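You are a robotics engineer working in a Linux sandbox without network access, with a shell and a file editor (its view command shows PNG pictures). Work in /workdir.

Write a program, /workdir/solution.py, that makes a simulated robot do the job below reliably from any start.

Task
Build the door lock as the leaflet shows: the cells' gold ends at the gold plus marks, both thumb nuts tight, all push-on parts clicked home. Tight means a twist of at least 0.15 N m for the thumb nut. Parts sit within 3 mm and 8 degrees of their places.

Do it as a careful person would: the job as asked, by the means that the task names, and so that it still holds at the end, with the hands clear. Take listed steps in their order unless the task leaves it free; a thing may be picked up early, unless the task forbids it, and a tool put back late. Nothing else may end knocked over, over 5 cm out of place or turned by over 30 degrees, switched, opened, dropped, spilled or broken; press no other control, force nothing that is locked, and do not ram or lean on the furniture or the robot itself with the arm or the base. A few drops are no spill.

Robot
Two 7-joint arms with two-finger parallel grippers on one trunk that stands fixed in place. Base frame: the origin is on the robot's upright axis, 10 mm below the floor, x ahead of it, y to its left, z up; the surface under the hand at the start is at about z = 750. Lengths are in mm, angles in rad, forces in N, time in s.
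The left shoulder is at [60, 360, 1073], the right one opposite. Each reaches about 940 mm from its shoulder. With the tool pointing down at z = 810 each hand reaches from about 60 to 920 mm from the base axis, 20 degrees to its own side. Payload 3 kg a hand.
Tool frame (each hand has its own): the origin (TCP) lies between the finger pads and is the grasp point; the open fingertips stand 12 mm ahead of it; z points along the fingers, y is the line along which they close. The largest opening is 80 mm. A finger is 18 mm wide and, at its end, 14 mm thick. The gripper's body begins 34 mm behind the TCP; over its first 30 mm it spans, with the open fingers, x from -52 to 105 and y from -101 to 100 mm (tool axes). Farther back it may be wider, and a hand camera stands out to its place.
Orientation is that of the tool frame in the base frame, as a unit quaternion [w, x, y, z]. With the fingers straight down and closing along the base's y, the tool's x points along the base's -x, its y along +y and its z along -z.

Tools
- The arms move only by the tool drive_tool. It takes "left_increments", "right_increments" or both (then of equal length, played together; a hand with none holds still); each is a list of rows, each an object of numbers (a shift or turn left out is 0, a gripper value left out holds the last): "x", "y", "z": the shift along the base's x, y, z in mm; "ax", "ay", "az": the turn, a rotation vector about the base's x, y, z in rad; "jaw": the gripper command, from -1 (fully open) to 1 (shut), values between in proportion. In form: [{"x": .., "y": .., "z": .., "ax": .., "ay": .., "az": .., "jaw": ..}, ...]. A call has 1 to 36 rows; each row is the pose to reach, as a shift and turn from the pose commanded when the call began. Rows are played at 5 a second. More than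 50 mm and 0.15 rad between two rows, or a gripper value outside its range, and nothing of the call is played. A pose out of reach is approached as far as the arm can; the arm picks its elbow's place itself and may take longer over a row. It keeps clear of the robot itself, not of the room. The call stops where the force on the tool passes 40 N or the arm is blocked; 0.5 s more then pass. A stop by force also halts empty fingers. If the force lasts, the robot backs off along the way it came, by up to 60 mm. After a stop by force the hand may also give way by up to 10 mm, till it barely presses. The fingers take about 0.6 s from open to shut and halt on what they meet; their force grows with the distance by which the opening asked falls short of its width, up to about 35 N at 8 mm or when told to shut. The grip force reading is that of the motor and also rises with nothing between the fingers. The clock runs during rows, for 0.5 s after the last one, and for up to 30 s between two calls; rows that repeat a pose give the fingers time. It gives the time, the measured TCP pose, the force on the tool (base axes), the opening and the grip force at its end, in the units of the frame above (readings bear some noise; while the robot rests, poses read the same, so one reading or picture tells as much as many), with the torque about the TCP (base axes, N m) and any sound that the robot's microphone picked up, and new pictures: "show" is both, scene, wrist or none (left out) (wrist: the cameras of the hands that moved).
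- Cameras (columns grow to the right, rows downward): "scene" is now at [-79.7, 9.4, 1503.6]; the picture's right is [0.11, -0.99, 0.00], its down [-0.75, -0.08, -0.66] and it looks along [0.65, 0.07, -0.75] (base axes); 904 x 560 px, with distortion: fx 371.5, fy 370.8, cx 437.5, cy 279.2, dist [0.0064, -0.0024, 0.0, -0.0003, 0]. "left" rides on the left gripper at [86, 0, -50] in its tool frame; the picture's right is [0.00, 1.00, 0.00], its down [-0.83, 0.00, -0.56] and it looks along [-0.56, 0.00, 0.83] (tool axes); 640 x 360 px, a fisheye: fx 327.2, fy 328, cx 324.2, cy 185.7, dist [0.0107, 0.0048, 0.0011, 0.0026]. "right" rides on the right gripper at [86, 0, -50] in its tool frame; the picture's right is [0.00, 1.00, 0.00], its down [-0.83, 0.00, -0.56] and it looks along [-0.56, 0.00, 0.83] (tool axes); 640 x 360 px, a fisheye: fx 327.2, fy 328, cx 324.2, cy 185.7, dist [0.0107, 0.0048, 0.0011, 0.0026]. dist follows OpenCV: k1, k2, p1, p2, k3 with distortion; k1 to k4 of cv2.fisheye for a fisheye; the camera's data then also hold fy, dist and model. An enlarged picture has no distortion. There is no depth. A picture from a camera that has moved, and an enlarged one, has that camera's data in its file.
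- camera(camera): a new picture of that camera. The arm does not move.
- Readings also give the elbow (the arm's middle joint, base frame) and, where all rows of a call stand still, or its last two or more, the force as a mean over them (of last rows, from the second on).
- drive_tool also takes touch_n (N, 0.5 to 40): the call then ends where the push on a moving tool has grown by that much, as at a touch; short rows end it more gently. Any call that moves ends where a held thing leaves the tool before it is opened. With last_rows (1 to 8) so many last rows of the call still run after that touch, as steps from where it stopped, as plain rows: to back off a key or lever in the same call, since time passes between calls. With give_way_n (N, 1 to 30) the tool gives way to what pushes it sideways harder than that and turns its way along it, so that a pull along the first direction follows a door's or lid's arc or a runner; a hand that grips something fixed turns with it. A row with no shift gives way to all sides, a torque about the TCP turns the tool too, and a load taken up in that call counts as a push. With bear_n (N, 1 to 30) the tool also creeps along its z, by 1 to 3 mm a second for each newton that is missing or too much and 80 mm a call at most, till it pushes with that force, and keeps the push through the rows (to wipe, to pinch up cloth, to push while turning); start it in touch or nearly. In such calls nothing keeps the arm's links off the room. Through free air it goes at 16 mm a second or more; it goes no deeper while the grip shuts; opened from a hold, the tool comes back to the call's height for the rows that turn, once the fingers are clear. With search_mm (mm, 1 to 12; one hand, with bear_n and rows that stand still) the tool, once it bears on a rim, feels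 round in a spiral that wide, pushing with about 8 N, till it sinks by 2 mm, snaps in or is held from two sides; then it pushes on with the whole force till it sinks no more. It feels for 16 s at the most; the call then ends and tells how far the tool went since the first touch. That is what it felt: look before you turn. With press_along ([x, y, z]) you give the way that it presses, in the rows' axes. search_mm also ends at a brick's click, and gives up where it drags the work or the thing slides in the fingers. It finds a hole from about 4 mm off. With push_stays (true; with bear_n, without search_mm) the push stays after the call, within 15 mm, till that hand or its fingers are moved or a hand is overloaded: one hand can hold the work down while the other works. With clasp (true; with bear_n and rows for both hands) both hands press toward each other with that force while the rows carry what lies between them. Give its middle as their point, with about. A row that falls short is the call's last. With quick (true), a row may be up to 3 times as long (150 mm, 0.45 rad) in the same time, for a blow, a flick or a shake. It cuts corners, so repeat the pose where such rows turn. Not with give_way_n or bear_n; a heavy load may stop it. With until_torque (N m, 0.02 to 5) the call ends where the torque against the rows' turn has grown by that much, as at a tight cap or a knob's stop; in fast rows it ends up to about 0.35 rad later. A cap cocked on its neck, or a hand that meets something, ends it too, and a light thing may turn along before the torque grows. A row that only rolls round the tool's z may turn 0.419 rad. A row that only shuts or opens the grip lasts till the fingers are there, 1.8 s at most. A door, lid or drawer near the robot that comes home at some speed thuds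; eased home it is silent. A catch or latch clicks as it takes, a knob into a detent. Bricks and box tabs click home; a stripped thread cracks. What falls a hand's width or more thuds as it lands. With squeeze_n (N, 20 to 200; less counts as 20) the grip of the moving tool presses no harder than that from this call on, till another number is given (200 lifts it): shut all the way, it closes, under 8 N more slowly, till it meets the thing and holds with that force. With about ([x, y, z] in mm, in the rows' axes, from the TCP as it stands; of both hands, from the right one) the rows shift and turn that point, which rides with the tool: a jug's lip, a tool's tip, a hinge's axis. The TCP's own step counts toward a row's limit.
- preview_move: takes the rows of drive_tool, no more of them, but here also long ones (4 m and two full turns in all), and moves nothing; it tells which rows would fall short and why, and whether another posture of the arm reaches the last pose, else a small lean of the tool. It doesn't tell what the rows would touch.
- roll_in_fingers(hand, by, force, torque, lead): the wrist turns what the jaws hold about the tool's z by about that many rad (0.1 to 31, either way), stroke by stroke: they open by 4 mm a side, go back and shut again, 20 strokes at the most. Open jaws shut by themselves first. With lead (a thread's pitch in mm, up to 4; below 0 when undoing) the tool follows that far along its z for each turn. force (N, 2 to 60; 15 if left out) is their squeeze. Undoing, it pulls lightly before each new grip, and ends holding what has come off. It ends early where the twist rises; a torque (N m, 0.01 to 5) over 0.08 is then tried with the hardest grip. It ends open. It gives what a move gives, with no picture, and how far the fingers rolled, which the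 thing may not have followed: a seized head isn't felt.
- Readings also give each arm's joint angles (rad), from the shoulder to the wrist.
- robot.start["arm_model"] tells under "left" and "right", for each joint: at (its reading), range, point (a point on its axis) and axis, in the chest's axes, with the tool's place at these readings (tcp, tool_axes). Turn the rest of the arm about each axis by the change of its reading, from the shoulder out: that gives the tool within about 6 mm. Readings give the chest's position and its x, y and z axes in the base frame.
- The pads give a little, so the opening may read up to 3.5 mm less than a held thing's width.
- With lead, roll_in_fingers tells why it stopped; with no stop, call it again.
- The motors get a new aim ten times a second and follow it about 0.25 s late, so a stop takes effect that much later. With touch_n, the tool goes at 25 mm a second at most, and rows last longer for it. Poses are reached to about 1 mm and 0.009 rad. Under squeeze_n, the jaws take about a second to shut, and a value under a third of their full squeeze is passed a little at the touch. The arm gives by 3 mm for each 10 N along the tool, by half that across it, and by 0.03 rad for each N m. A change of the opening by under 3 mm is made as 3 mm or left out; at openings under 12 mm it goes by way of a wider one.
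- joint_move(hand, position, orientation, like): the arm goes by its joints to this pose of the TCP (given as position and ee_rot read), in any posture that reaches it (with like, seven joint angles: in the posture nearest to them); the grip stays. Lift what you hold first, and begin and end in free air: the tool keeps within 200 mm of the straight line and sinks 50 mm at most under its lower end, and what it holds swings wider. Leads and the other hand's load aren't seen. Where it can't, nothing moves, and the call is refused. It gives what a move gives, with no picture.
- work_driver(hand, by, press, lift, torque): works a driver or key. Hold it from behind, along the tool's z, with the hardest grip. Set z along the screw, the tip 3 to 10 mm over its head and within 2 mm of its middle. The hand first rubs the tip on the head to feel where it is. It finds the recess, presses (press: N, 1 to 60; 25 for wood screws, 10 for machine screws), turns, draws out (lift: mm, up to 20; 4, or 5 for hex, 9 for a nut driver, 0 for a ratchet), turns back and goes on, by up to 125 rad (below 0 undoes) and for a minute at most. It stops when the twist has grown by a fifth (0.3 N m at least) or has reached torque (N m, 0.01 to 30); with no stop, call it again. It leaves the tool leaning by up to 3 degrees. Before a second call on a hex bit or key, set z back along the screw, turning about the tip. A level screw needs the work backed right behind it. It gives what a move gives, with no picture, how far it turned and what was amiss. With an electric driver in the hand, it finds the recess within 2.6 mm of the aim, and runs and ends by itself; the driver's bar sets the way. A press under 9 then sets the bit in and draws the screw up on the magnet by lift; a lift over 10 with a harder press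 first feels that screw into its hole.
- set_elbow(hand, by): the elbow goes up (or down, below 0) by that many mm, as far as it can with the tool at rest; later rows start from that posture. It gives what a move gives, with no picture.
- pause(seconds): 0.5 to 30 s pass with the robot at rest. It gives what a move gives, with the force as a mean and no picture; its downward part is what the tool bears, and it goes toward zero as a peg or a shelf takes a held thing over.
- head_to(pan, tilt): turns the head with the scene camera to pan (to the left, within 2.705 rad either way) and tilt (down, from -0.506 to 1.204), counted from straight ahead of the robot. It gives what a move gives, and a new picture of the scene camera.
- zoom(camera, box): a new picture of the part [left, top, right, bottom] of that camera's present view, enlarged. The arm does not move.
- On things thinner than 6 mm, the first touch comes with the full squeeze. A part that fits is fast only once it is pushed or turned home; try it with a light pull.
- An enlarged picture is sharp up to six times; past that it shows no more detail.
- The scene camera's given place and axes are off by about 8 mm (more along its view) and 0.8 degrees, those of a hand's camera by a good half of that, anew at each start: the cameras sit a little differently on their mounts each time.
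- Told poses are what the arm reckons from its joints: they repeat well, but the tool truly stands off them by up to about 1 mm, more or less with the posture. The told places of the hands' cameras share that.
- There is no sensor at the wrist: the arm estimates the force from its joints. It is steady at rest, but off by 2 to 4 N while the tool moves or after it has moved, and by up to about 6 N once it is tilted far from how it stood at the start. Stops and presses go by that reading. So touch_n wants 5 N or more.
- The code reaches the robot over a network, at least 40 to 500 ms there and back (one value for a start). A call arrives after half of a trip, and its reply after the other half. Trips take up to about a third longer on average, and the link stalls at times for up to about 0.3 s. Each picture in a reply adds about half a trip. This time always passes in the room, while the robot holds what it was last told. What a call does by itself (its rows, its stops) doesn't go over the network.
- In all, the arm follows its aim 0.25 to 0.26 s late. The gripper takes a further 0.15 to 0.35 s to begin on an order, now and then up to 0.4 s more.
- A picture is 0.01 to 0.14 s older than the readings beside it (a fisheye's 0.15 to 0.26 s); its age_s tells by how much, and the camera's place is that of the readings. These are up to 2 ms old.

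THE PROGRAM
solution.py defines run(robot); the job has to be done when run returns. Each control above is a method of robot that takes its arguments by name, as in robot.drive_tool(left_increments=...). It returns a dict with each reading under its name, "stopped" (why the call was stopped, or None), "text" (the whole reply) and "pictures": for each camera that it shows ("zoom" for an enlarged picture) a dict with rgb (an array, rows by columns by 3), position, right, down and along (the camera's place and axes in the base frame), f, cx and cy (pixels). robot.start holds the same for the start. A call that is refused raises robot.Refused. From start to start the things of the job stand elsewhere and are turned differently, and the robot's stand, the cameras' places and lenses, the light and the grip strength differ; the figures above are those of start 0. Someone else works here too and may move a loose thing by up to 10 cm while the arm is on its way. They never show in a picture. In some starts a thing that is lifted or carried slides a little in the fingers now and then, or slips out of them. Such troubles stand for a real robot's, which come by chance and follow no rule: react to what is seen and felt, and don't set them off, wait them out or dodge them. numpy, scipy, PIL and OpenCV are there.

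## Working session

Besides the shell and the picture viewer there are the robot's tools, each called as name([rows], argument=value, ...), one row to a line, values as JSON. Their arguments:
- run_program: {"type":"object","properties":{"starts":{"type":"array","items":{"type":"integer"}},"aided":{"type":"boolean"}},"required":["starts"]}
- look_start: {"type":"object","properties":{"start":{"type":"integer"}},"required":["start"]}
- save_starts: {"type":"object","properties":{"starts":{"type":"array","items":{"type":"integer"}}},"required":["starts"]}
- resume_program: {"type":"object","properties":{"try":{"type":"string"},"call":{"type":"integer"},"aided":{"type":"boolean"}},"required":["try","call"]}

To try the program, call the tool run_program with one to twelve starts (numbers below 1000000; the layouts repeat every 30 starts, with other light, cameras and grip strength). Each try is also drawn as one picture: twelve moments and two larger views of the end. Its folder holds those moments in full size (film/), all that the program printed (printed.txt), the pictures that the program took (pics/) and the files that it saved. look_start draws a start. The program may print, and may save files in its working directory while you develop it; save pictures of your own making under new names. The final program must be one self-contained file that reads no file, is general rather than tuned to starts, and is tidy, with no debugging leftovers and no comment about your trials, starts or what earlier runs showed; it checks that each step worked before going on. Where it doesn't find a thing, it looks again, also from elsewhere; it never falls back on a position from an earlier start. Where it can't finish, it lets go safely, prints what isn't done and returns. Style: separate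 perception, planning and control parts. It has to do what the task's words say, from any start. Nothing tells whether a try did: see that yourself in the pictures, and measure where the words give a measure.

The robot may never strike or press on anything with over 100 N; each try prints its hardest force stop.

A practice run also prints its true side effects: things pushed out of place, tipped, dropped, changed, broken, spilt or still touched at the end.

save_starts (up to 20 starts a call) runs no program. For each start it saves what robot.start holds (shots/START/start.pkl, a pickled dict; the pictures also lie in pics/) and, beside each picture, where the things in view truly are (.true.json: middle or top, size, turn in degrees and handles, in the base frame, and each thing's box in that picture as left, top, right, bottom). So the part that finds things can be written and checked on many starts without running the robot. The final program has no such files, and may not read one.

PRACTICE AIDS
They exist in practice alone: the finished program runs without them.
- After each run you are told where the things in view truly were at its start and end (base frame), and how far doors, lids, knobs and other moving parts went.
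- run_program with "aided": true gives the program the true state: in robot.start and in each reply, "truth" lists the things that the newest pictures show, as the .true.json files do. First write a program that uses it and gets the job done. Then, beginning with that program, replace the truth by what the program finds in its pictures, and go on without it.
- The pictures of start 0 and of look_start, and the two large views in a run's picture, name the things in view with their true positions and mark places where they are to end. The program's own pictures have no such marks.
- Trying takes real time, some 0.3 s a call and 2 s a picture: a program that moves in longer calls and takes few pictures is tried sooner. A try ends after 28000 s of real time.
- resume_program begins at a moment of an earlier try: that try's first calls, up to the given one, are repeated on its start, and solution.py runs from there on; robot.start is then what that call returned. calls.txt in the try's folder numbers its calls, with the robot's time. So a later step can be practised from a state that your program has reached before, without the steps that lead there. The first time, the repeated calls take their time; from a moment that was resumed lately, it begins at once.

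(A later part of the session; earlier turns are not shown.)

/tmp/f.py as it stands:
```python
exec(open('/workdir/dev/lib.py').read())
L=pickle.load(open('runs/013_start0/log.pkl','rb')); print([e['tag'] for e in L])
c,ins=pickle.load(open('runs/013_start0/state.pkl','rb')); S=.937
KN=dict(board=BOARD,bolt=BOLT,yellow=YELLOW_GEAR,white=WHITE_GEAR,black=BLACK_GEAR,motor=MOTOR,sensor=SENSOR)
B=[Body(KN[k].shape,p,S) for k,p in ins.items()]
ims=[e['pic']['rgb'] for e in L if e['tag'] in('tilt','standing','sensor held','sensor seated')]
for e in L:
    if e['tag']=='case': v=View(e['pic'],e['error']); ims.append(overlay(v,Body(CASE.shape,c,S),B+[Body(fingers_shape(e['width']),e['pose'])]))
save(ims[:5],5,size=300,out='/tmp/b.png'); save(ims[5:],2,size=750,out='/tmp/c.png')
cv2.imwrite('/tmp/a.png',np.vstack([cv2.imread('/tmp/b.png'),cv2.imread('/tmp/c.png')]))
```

```bash
cd /workdir && wc -l src/*.py dev/*.py && cat dev/mk.sh
```

```text
   108 src/a_head.py
   223 src/b_shape.py
   216 src/c_parts.py
   254 src/d_view.py
   181 src/e_survey.py
    73 src/f_calib.py
    59 src/g_scene.py
   286 src/h_reach.py
   146 src/m_control.py
   375 src/p_job.py
    34 dev/c1.py
    46 dev/cal0.py
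    15 dev/e1.py
    12 dev/e10.py
    13 dev/e11.py
    30 dev/e12.py
    20 dev/e13.py
    20 dev/e14.py
    23 dev/e15.py
    25 dev/e16.py
    28 dev/e17.py
    10 dev/e2.py
     9 dev/e3.py
    22 dev/e4.py
    37 dev/e5.py
    24 dev/e6.py
     8 dev/e7.py
    38 dev/e8.py
    33 dev/e9.py
    45 dev/explib.py
    11 dev/lib.py
    54 dev/m_case.py
    27 dev/m_case2.py
    18 dev/m_fing.py
    93 dev/m_parts.py
    49 dev/meas.py
    13 dev/mont.py
    23 dev/ortho.py
    20 dev/r1.py
    26 dev/t_cal.py
    31 dev/t_fit.py
    27 dev/t_plan.py
    22 dev/t_survey.py
    89 dev/trace.py
   150 dev/x1.py
  3066 total
#!/bin/bash
# mk.sh [devfile...] : solution.py = src + dev files
cd /workdir; cat src/*.py > solution.py; for f in "$@"; do cat dev/$f.py >> solution.py; done
```

```bash
cd /workdir && cat src/a_head.py src/b_shape.py src/c_parts.py
```

```text
"""Builds the door lock of the leaflet with two arms.

Geometry    poses as 4x4 matrices
Models      the parts as solids, and their seats in the case
Perception  finds the parts in pictures by their colours and by fitting the models' edges
Planning    kinematics, clearances, and the choice of hands, grips and places
Control     guarded arm and finger moves
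Job         the leaflet's steps, each checked before the next

Lengths are in mm, angles in rad, forces in N.
"""
from dataclasses import dataclass, field, replace
from functools import cached_property, lru_cache, partial
from itertools import islice, product

import cv2
import numpy as np
from scipy.ndimage import gaussian_filter1d
from scipy.spatial.transform import Rotation

# =====================================================================================
# Geometry
# =====================================================================================

X, Y, Z = np.eye(3)
DOWN = np.diag([-1.0, 1.0, -1.0])


def turn(vector):
    return Rotation.from_rotvec(vector).as_matrix()


def turn_vector(matrix):
    return Rotation.from_matrix(matrix[:3, :3]).as_rotvec()


def pose(position=(0, 0, 0), rotation=None):
    matrix = np.eye(4)
    matrix[:3, 3] = position
    if rotation is not None:
        matrix[:3, :3] = rotation
    return matrix


def flat_pose(x, y, z, yaw=0.0):
    return pose((x, y, z), turn(Z * yaw))


def inverse(matrix):
    return pose(-matrix[:3, :3].T @ matrix[:3, 3], matrix[:3, :3].T)


def apply(matrix, points):
    return np.asarray(points, float) @ matrix[:3, :3].T + matrix[:3, 3]


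def shifted(matrix, vector):
    return pose(matrix[:3, 3] + vector, matrix[:3, :3])


def nudged(matrix, change):
    """The pose shifted by change[:3] and turned by change[3:6], both in its own axes."""
    return matrix @ pose(change[:3], turn(change[3:6]))


def offset(start, end):
    """The change for which nudged(start, change) is end."""
    step = inverse(start) @ end
    return np.r_[step[:3, 3], turn_vector(step)]


def yaw_of(matrix):
    return np.arctan2(matrix[1, 0] - matrix[0, 1], matrix[0, 0] + matrix[1, 1])


def tilt_of(matrix):
    return np.arccos(np.clip(matrix[2, 2], -1, 1))


def direction(yaw):
    return np.array([np.cos(yaw), np.sin(yaw), 0.0])


def tool_pose(position, heading, lean=(0, 0, 0)):
    """The tool pointing down, its camera looking toward heading, then leant by a level rotation vector."""
    return pose(position, turn(lean) @ turn(Z * heading) @ DOWN)


def heading_of(tool):
    return yaw_of(tool[:3, :3] @ DOWN)


def lean_of(tool):
    return turn_vector(tool[:3, :3] @ DOWN @ turn(-Z * heading_of(tool)))


def wrap(angle, period=2 * np.pi):
    return (angle + period / 2) % period - period / 2


def unit(vectors):
    return vectors / (np.linalg.norm(vectors, axis=-1, keepdims=True) + 1e-12)


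def norm(vector):
    return float(np.linalg.norm(vector))


# =====================================================================================
# Models
# =====================================================================================

FAR = 15.0      # a gap beyond which its size is of no interest


class Shape:
    """A thing as solids that block the view, and as points along the edges that show in pictures.

    An edge point has a place on the core of its rounding, a tangent, the normals of the two faces
    that meet there, and the rounding's radius.
    """

    def __init__(self, spacing=1.5):
        self.spacing = spacing
        self.rows = []
        self.boxes = []
        self.rods = []
        self.frame = np.eye(4)      # where the solids' axes lie

    @cached_property
    def edges(self):
        return np.vstack(self.rows)

    @cached_property
    def corners(self):
        """The corners of the box round all solids."""
        boxes = np.array(self.boxes + [(x - r, y - r, z0, x + r, y + r, z1) for x, y, r, z0, z1 in self.rods])
        return apply(self.frame, list(product(*zip(boxes[:, :3].min(axis=0), boxes[:, 3:].max(axis=0)))))

    def placed(self, frame):
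        """A copy of the shape, moved to frame."""
        shape = Shape(self.spacing)
        shape.boxes, shape.rods, shape.frame = self.boxes, self.rods, frame @ self.frame
        directions = [self.edges[:, i:i + 3] @ frame[:3, :3].T for i in (3, 6, 9)]
        shape.rows = [np.hstack([apply(frame, self.edges[:, :3]), *directions, self.edges[:, 12:]])]
        return shape

    def _fractions(self, length):
        count = int(length / self.spacing + 0.37) + 1
        return (np.arange(count)[:, None] + 0.5) / count

    def _add(self, points, tangents, first, second, rounding):
        columns = np.broadcast_arrays(points, tangents, first, second)
        self.rows.append(np.hstack(columns + (np.full((len(points), 1), rounding),)))

    def line(self, start, end, first=Z, second=Z, rounding=0.0):
        start, end = np.array(start, float), np.array(end, float)
        points = start + self._fractions(norm(end - start)) * (end - start)
        self._add(points, unit(end - start), first, second, rounding)
        return self

    def circle(self, x, y, z, radius, face=Z, side=0, rounding=0.0):
        """A round mark (side 0), an outer rim (side 1) or the rim of a hole (side -1)."""
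        angle = 2 * np.pi * self._fractions(2 * np.pi * radius)
        outward = np.cos(angle) * X + np.sin(angle) * Y
        core = (x, y, z) + outward * (radius - side * rounding) - face * rounding
        self._add(core, np.cross(Z, outward), face, side * outward if side else face, rounding)
        return self

    def band(self, z, radius):
        """A mark round the side of a rod on the axis."""
        angle = 2 * np.pi * self._fractions(2 * np.pi * radius)
        outward = np.cos(angle) * X + np.sin(angle) * Y
        self._add(outward * radius + Z * z, np.cross(Z, outward), outward, outward, 0.0)
        return self

    def mark(self, x0, x1, y0, y1, z):
        corners = [(x0, y0, z), (x1, y0, z), (x1, y1, z), (x0, y1, z)]
        for start, end in zip(corners, corners[1:] + corners[:1]):
            self.line(start, end)
        return self

    def box(self, x0, x1, y0, y1, z0, z1, rounding=0.0, show="top sides"):
        self.boxes.append((x0, y0, z0, x1, y1, z1))
        r = rounding
        corners = [(x0 + r, y0 + r), (x1 - r, y0 + r), (x1 - r, y1 - r), (x0 + r, y1 - r)]
        normals = [-Y, X, Y, -X]
        for i, (corner, normal) in enumerate(zip(corners, normals)):
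            following = corners[(i + 1) % 4]
            if "top" in show:
                self.line((*corner, z1 - r), (*following, z1 - r), Z, normal, r)
            if "foot" in show:
                self.line((*corner, z0 + r), (*following, z0 + r), -Z, normal, r)
            if "seam" in show:
                self.line((*corner, z0) + r * normal, (*following, z0) + r * normal, normal, normal)
            if "sides" in show:
                self.line((*corner, z0 + r), (*corner, z1 - r), normal, normals[i - 1], r)
        return self

    def rod(self, x, y, radius, z0, z1, rounding=0.0, show="top sides", solid=True):
        if solid:
            self.rods.append((x, y, radius, z0, z1))
        if "top" in show:
            self.circle(x, y, z1, radius, Z, 1, rounding)
        if "foot" in show:
            self.circle(x, y, z0, radius, -Z, 1, rounding)
        if "sides" in show:
            for way in (1, -1):
                ends = [(x, y, z0 + rounding), (x, y, z1 - rounding)][::way]
                self.line(*ends, 0 * Z, 0 * Z, radius)
        return self

    def gear(self, count, root, tip, root_width, tip_width, height):
        self.rods.append((0, 0, root, 0, height))
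        for k in range(count):
            rotation = turn(Z * 2 * np.pi * k / count)
            outline = [(root, -root_width / 2), (tip, -tip_width / 2), (tip, tip_width / 2), (root, root_width / 2)]
            corners = [rotation @ (x, y, height) for x, y in outline]
            normals = [unit(np.cross(b - a, Z)) for a, b in zip(corners, corners[1:])]
            for a, b, normal in zip(corners, corners[1:], normals):
                self.line(a, b, Z, normal)
            for i in (1, 2):
                self.line(corners[i] - Z * height, corners[i], normals[i - 1], normals[i])
            self.line(corners[1] - Z * height, corners[2] - Z * height, -Z, normals[1])
        return self

    def outline(self, eye):
        """Where the edges lie as seen from eye, and which of them face it."""
        core, tangent, first, second = (self.edges[:, i:i + 3] for i in (0, 3, 6, 9))
        rounding = self.edges[:, 12:]
        distance = np.linalg.norm(eye - core, axis=1, keepdims=True)
        sight = (eye - core) / distance
        across = unit(np.cross(tangent, sight))
        between = first + second
        across[np.sum(across * between, axis=1) < 0] *= -1
        facing = np.sum(first * sight, axis=1) > 0, np.sum(second * sight, axis=1) > 0
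        flank = ~first.any(axis=1)
        crease = facing[0] & facing[1]
        outward = np.where(crease[:, None], unit(between), unit(across + sight * rounding / distance))
        seen = (facing[0] | facing[1] | flank) & ~(crease & (rounding[:, 0] > 1.5))
        return core + outward * rounding, tangent, seen

    def hides(self, points, eye, margin=-0.25):
        """Which of the points lie behind the solids, these grown by margin."""
        points, eye = apply(inverse(self.frame), points), apply(inverse(self.frame), eye)
        hidden = np.zeros(len(points), bool)
        ray = eye - points
        ray[np.abs(ray) < 1e-6] = 1e-6
        near = 0.6 / np.linalg.norm(ray, axis=1)
        for box in self.boxes:
            low, high = (np.subtract(box[:3], margin) - points) / ray, (np.add(box[3:], margin) - points) / ray
            enter, leave = np.minimum(low, high).max(axis=1), np.maximum(low, high).min(axis=1)
            hidden |= (leave > np.maximum(enter, near)) & (enter < 1)
        square = np.sum(ray[:, :2] ** 2, axis=1)
        for x, y, radius, z0, z1 in self.rods:
            start = points[:, :2] - (x, y)
            middle = -np.sum(start * ray[:, :2], axis=1) / square
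            half = middle ** 2 - (np.sum(start ** 2, axis=1) - (radius + margin) ** 2) / square
            half = np.sqrt(np.maximum(half, 0))
            low, high = (z0 - margin - points[:, 2]) / ray[:, 2], (z1 + margin - points[:, 2]) / ray[:, 2]
            enter = np.maximum(middle - half, np.minimum(low, high))
            leave = np.minimum(middle + half, np.maximum(low, high))
            hidden |= (leave > np.maximum(enter, near)) & (enter < 1)
        return hidden

    def distance(self, points):
        """How far the nearest of the points is from the solids, up to FAR; below 0 inside."""
        near = np.all((points > self.corners.min(axis=0) - FAR) & (points < self.corners.max(axis=0) + FAR), axis=1)
        if not near.any():
            return FAR
        points = apply(inverse(self.frame), points[near])
        gaps = [np.maximum(box[:3] - points, points - box[3:]) for box in np.array(self.boxes)]
        for x, y, radius, z0, z1 in self.rods:
            along = np.maximum(z0 - points[:, 2], points[:, 2] - z1)
            gaps.append(np.c_[np.hypot(points[:, 0] - x, points[:, 1] - y) - radius, along])
        return min(FAR, *(np.min(np.linalg.norm(np.maximum(gap, 0), axis=1) + np.minimum(gap.max(axis=1), 0))
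                          for gap in gaps))


class Group(Shape):
    """Several shapes as one."""

    def __init__(self, members):
        super().__init__()
        corners = np.vstack([member.corners for member in members])
        self.members, self.rows = members, [member.edges for member in members]
        self.boxes = [(*corners.min(axis=0), *corners.max(axis=0))]

    def hides(self, points, eye, margin=-0.25):
        return np.any([member.hides(points, eye, margin) for member in self.members], axis=0)

    def distance(self, points):
        return min(member.distance(points) for member in self.members)


@dataclass(eq=False)
class Body:
    """A shape at a pose, at the size that it has here."""
    shape: Shape
    pose: np.ndarray
    scale: float = 1.0

    def to_world(self, points):
        return apply(self.pose, np.asarray(points, float) * self.scale)

    def to_own(self, points):
        return apply(inverse(self.pose), points) / self.scale

    def at(self, new_pose):
        return Body(self.shape, new_pose, self.scale)

    @property
    def position(self):
        return self.pose[:3, 3]

    @property
    def corners(self):
        return self.to_world(self.shape.corners)

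    @property
    def middle(self):
        return self.corners.mean(axis=0)

    @property
    def radius(self):
        return norm(self.corners[0] - self.middle)

    def distance(self, points):
        return self.shape.distance(self.to_own(points)) * self.scale


# The lock at its nominal size; all its parts share one scale, which is measured. A part's origin is
# under its middle. In the case, x points to the cells' end and y to the deadbolt's side.

FLOOR, RIM, COVER_TOP = 4.2, 13.5, 28.2
STUDS = ((-90, -43), (6, 8))
CELL_ROWS, CELL_MIDDLE, MARK_OFFSET = (36, 54, 72, 90), -22, 18


def case_shape():
    shape = Shape(2.0).box(-104.9, 104.7, -57.4, 57.1, 0.2, FLOOR, 1.2, "foot")
    walls = [(-104.9, 104.7, 54.7, 57.1), (-104.9, 104.7, -57.4, -55), (102.2, 104.7, -55, 55),
             (-104.9, -102.4, -55, 22.9), (-104.9, -102.4, 48.7, 55), (17.6, 23.5, -55, 55)]
    for wall in walls:
        shape.box(*wall, FLOOR, RIM, 0.4, "top")
    shape.mark(-102.4, 17.6, -55, 54.7, FLOOR)
    for k, x in enumerate(CELL_ROWS):
        plus, minus = CELL_MIDDLE + MARK_OFFSET * (-1) ** k, CELL_MIDDLE - MARK_OFFSET * (-1) ** k
        shape.mark(x - 6.5, x + 6.5, plus - 5.8, plus + 5.8, FLOOR).mark(x - 4.6, x + 4.6, minus - 1.25, minus + 1.25, FLOOR)
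    ribs = [(-37.9, -18, -29.7, -27.8, 10.3), (-37.9, -18, -53.8, -51.8, 10.3), (-43.2, -41, -47.2, -33.9, 10.3),
            (64.1, 67, 24.2, 41.8, 9.6), (93.2, 96.1, 24.2, 41.8, 9.6),
            (70.3, 89.9, 20.1, 23, 9.6), (70.3, 89.9, 43.1, 46, 9.6),
            (25.7, 101.5, 4.1, 7, 15), (25.7, 101.5, -51, -48.8, 15)]
    ribs += [(x - 1.2, x + 1.2, -39.9, -4.1, 10.9) for x in range(27, 100, 18)]
    ribs += [(x - 1.6, x + 1.6, y - 1.6, y + 1.6, 19.4) for x, y in product((26.4, 99.6), (-53.3, 53.3))]
    for *outline, top in ribs:
        shape.box(*outline, FLOOR, top, 0.4, "top sides seam")
    for x, y in ((-92, 36), (-58, 36), (-58, -2), (-21.5, -2), (-3.55, -20.5)):
        shape.rod(x, y, 2.5, FLOOR, 16.4, 1.2)
    for x in (-31, 7):
        shape.rod(x, 36, 4.2, FLOOR, 7.6).rod(x, 36, 2.5, 7.6, 14.6, 1.2)
    for x, y in STUDS:
        shape.rod(x, y, 4.9, FLOOR, 24.8).rod(x, y, 2.5, 24.8, 38.1, 1.2)
    for x, y, outer, inner in ((-64.1, -42.2, 8.5, 6.5), (41.9, 32.6, 12.8, 10.7)):
        shape.rod(x, y, outer, FLOOR, 8.6, 0.3, solid=False).circle(x, y, 8.6, inner, Z, -1, 0.3)
    return shape


WHOLE = "top sides foot"


def board_shape():
    shape = Shape(1.0).box(-25, 25, -14, 14, 0, 2, 0.3, "top foot").box(-7.5, 7.5, -7, 7, 2, 12.5, 0.6, WHOLE)
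    shape.box(-22, -4, -13.1, -8.4, 2, 6.15, 0.4, WHOLE)
    for side in (-1, 1):
        shape.circle(19 * side, 0, 2, 3.15, Z, -1, 0.2)
        for x in 4.25 + 5 * np.arange(4):
            shape.mark(x - 1.07, x + 1.07, 10.5 * side - 1.8, 10.5 * side + 1.8, 2)
    return shape


def bolt_shape():
    shape = Shape(1.0).box(-40, 30, -11.5, 11.5, 0, 10.4, 0.4, WHOLE).box(-7.5, 7.5, -5.3, 5.3, 10.4, 19, 0.5)
    shape.line((-32.4, -11.5, 10.4), (-32.4, 11.5, 10.4))
    return shape.circle(-17, 0, 10.4, 3, Z, -1, 0.2).circle(17, 0, 10.4, 3, Z, -1, 0.2)


def gear_shape(count, root, root_width, hub):
    return Shape(0.8).gear(count, root, root + 2.87, root_width, 1.5, 5.9).rod(0, 0, hub, 5.9, 19, 0.8)


def motor_shape():
    shape = Shape(1.0).box(-12.6, -9, -9.9, 9.9, 0.3, 15.3, 1.2, WHOLE).box(-10, 12, -9.5, 9.5, 0, 16.2, 3.2, WHOLE)
    shape.box(12, 28, -2.6, 2.6, 5.2, 10.4, show="")
    for start, end in ((14, 28), (28, 14)):
        shape.line((start, 0, 7.8), (end, 0, 7.8), 0 * Z, 0 * Z, 3.8)
    return shape


def cover_shape(half_length, handle_x, handle_y, handle_top):
    shape = Shape(1.5).box(-half_length, half_length, -57.5, 57.5, 0, 14.65, 0.4, WHOLE)
    return shape.box(handle_x - 18, handle_x + 18, handle_y - 6.5, handle_y + 6.5, 14.65, handle_top, 1.3, WHOLE)


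def gear_cover_shape():
    shape = cover_shape(62.6, 5.85, -31.2, 25).mark(-8.3, 20, -35, -27.4, 25)
    for x, y, radius in ((-47.55, -43, 3.06), (48.5, 8, 3.06), (-15.45, -2, 6.17), (30.6, 36, 4.5)):
        shape.circle(x, y, 14.65, radius)
    return shape


def knurled_shape(radius, bottom, shoulder, top_radius, top):
    shape = Shape(0.8).rod(0, 0, radius, bottom, shoulder, 0, "sides foot").circle(0, 0, top, top_radius)
    return shape.rod(0, 0, top_radius - 1, 0, top, show="")


def lying(radius, middle=0.0):
    """Lays a rod along x, with its top end ahead."""
    return pose((-middle, 0, radius), turn(Y * np.pi / 2))


def cell_shape():
    shape = Shape(1.0).rod(0, 0, 7.08, -24.45, 24.45, 0.8, WHOLE).circle(0, 0, -24.45, 4.8, -Z).band(9.6, 7.08)
    return shape.placed(lying(7.08))


SENSOR_RADIUS, SENSOR_LENGTH, SENSOR_CHAMFER = 6.0, 17.45, 1.15
ROUND, HALF_TURN, FULL_TURN = 0.0, np.pi, 2 * np.pi


def ring(radius, z, count=6):
    return [radius * direction(2 * np.pi * k / count) + Z * z for k in range(count)]


def grid(xs, ys, z):
    return list(product(xs, ys, [z]))


@dataclass(frozen=True, eq=False)
class Kind:
    name: str
    shape: Shape
    symmetry: float             # the turn after which it fits its seat again
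    patches: dict               # places on its upper side, by their colour
    width: float                # between the fingers when they close along its y; 0 where they may not
    length: float               # the same along its x
    tips: float                 # height of the fingertips in those grips
    holds: tuple = ((0, 0),)    # where those grips may be
    teeth: int = 0
    upright: "Kind" = None      # what a part that lies on its side becomes when stood up

    @property
    def repeat(self):
        """The turn after which it looks the same again."""
        return FULL_TURN / self.teeth if self.teeth else self.symmetry


CASE = Kind("case", case_shape(), FULL_TURN,
            {"grey": grid((-80, -45, -10), (-15, 20), FLOOR), "black": grid(CELL_ROWS, (-28, -16), FLOOR)},
            width=9.8, length=9.8, tips=17, holds=STUDS[1:])
BOARD = Kind("circuit board", board_shape(), FULL_TURN,
             {"green": grid((-22, -13, 13, 22), (6,), 2) + grid((13, 22), (-6,), 2),
              "black": ring(4, 12.5), "white": grid((-18, -13), (-10.8,), 6.15)},
             width=14, length=15, tips=7.4)
BOLT = Kind("deadbolt", bolt_shape(), FULL_TURN,
            {"grey": grid((-26, 25), (-7, 0, 7), 10.4), "gold": grid((-36,), (-7, 0, 7), 10.4)},
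            width=10.6, length=15, tips=12)
YELLOW_GEAR = Kind("yellow gear", gear_shape(16, 8.7, 2.9, 6.2).circle(0, 0, 19, 2.92, Z, -1), ROUND,
                   {"gold": ring(4.6, 19) + ring(7.5, 5.9)}, width=12.4, length=12.4, tips=12, teeth=16)
WHITE_GEAR = Kind("white gear", gear_shape(22, 12.9, 3.15, 6.7).circle(0, 0, 19, 2.92, Z, -1), ROUND,
                  {"white": ring(5, 19) + ring(10.5, 5.9)}, width=13.4, length=13.4, tips=12, teeth=22)
BLACK_GEAR = Kind("black gear", gear_shape(32, 19.4, 3.45, 6.7).rod(0, 0, 5.5, 19, 26, 0.3).rod(0, 0, 3.9, 26, 36.65, 1.2),
                  ROUND, {"black": ring(10, 5.9) + ring(17, 5.9)}, width=13.4, length=13.4, tips=12, teeth=32)
SENSOR = Kind("sensor", Shape(0.8).rod(0, 0, SENSOR_RADIUS, 0, SENSOR_LENGTH, 1.5, WHOLE), ROUND,
              {"red": ring(3, SENSOR_LENGTH)}, width=12, length=12, tips=10.7)
LYING_SENSOR = Kind("lying sensor", SENSOR.shape.placed(lying(SENSOR_RADIUS, SENSOR_LENGTH / 2)), HALF_TURN,
                    {"red": grid((-5, 0, 5), (-1, 1), 12)}, width=12, length=SENSOR_LENGTH, tips=2, upright=SENSOR)
MOTOR = Kind("motor", motor_shape(), FULL_TURN,
             {"grey": grid((-4, 6), (-4, 4), 16.2), "red": grid((-11,), (-5, 0, 5), 15.3), "white": grid((19, 24), (0,), 11)},
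             width=19.5, length=0, tips=10.6)
GEAR_COVER = Kind("gear cover", gear_cover_shape(), FULL_TURN,
                  {"black": grid((0, 25, 50), (-10, 20, 48), 14.65), "blue": grid((-3, 6, 15), (-31.2,), 25)},
                  width=13, length=36, tips=16.3, holds=((5.85, -31.2),))
NUT = Kind("thumb nut", knurled_shape(10.9, 3.4, 10.8, 10.32, 11.6).circle(0, 0, 11.6, 2.95), ROUND,
           {"grey": ring(7, 11.6)}, width=21.8, length=21.8, tips=3)
BUTTON = Kind("button", Shape(0.8).rod(0, 0, 10.47, 3.3, 12.55, 1.2, WHOLE).rod(0, 0, 4, 0, 3.3, show=""), ROUND,
              {"green": ring(7, 12.55)}, width=21, length=21, tips=5)
KNOB = Kind("knob", knurled_shape(16.9, 1, 15, 15.7, 16.05), ROUND,
            {"gold": ring(12, 16.05) + ring(4, 16.05)}, width=33.8, length=33.8, tips=5)
RELAY = Kind("relay", Shape(0.8).box(-12.25, 12.25, -9.2, 9.2, 0, 17.4, 1.0, WHOLE), HALF_TURN,
             {"blue": grid((-9, 0, 9), (-6, 6), 17.4)}, width=18.4, length=24.5, tips=11.4)
BUZZER = Kind("buzzer", Shape(0.8).rod(0, 0, 9.9, 0, 15.9, 1.2, WHOLE).circle(0, 0, 15.9, 6.46), ROUND,
              {"black": ring(8.2, 15.9), "gold": ring(3.5, 15.9)}, width=19.8, length=19.8, tips=11.4)
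CELL = Kind("cell", cell_shape(), FULL_TURN,
            {"green": grid((-19, -8, 3), (-1, 1), 14.2), "gold": grid((14, 20), (-1, 1), 14.2)},
            width=0, length=50, tips=8, holds=((0, 0), (0, -3.5), (0, 3.5)))
CELL_COVER = Kind("battery cover", cover_shape(41.85, 0, 0, 24), HALF_TURN,
                  {"black": grid((-30, 0, 30), (-45, -25, 25, 45), 14.65) + grid((-10, 0, 10), (0,), 24)},
                  width=13, length=36, tips=16.3)
LYING = [LYING_SENSOR]

LOOSE, TIGHT, SNAP, THREAD = "loose", "tight", "snap", "thread"


@dataclass(frozen=True, eq=False)
class Seat:
    kind: Kind
    place: tuple        # x, y, z and yaw in the case
    entry: float        # how far above its place the part first meets the lock
    fit: str = LOOSE
    short: float = 0    # by how much the fingers that hold it have to stay short of its place

    def pose_in(self, lock):
        return lock.pose @ flat_pose(*np.multiply(self.place[:3], lock.scale), *self.place[3:])


def leaflet_seats(plus_ends):
    """The seats in the leaflet's order. plus_ends tells for each cell's row whether its plus mark is toward +y or -y."""
    return [Seat(BOARD, (-12, 36, 7.8), 7), Seat(BOLT, (-75, 36, FLOOR), 12.5),
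            Seat(YELLOW_GEAR, (-3.55, -20.5, FLOOR), 12.5), Seat(WHITE_GEAR, (-21.5, -2, FLOOR), 12.5),
            Seat(BLACK_GEAR, (-58, -2, FLOOR), 12.5),
            Seat(SENSOR, (-64.1, -42.2, FLOOR), 5, TIGHT), Seat(MOTOR, (-28, -40.75, FLOOR), 6.5, SNAP),
            Seat(GEAR_COVER, (-42.5, 0, 14.2), 16),
            *(Seat(NUT, (*stud, 29.9), 9, THREAD) for stud in STUDS),
            Seat(BUTTON, (-12, 36, 25.3), 4, SNAP), Seat(KNOB, (-58, -2, 30.3), 11, SNAP),
            Seat(RELAY, (80.1, 33, FLOOR), 5.5, SNAP), Seat(BUZZER, (41.9, 32.6, FLOOR), 4.5, SNAP),
            *(Seat(CELL, (x, CELL_MIDDLE, FLOOR, end * np.pi / 2), 11, TIGHT, 4) for x, end in zip(CELL_ROWS, plus_ends)),
            Seat(CELL_COVER, (63, 0, 14), 7, SNAP)]


FINGERTIP = 12.0        # how far the fingertips stand ahead of the TCP


def fingers_shape(opening):
    """The fingers in the tool's frame, with those of their edges that the hand's camera sees well."""
    shape = Shape(0.7)
    for side in (-1, 1):
        def at(x, out, z):
            return x, side * (opening / 2 + out), z
        shape.box(-8.5, 8.5, *sorted(side * (opening / 2 + np.array([0, 13.9]))), -5, 9.5, show="")
        shape.box(-10, 10, *sorted(side * (opening / 2 + np.array([8, 27]))), -40, -8, show="")
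        for out in (9.3, 14.2):
            shape.line(at(8.8, out, -4), at(8.8, out, 8), X, X)
        shape.line(at(8.8, 2, 9.85), at(8.8, 11, 9.85), X, X).line(at(-8.8, 1.5, -5.3), at(-8.8, 6, -5.3), X, X)
    return shape
```

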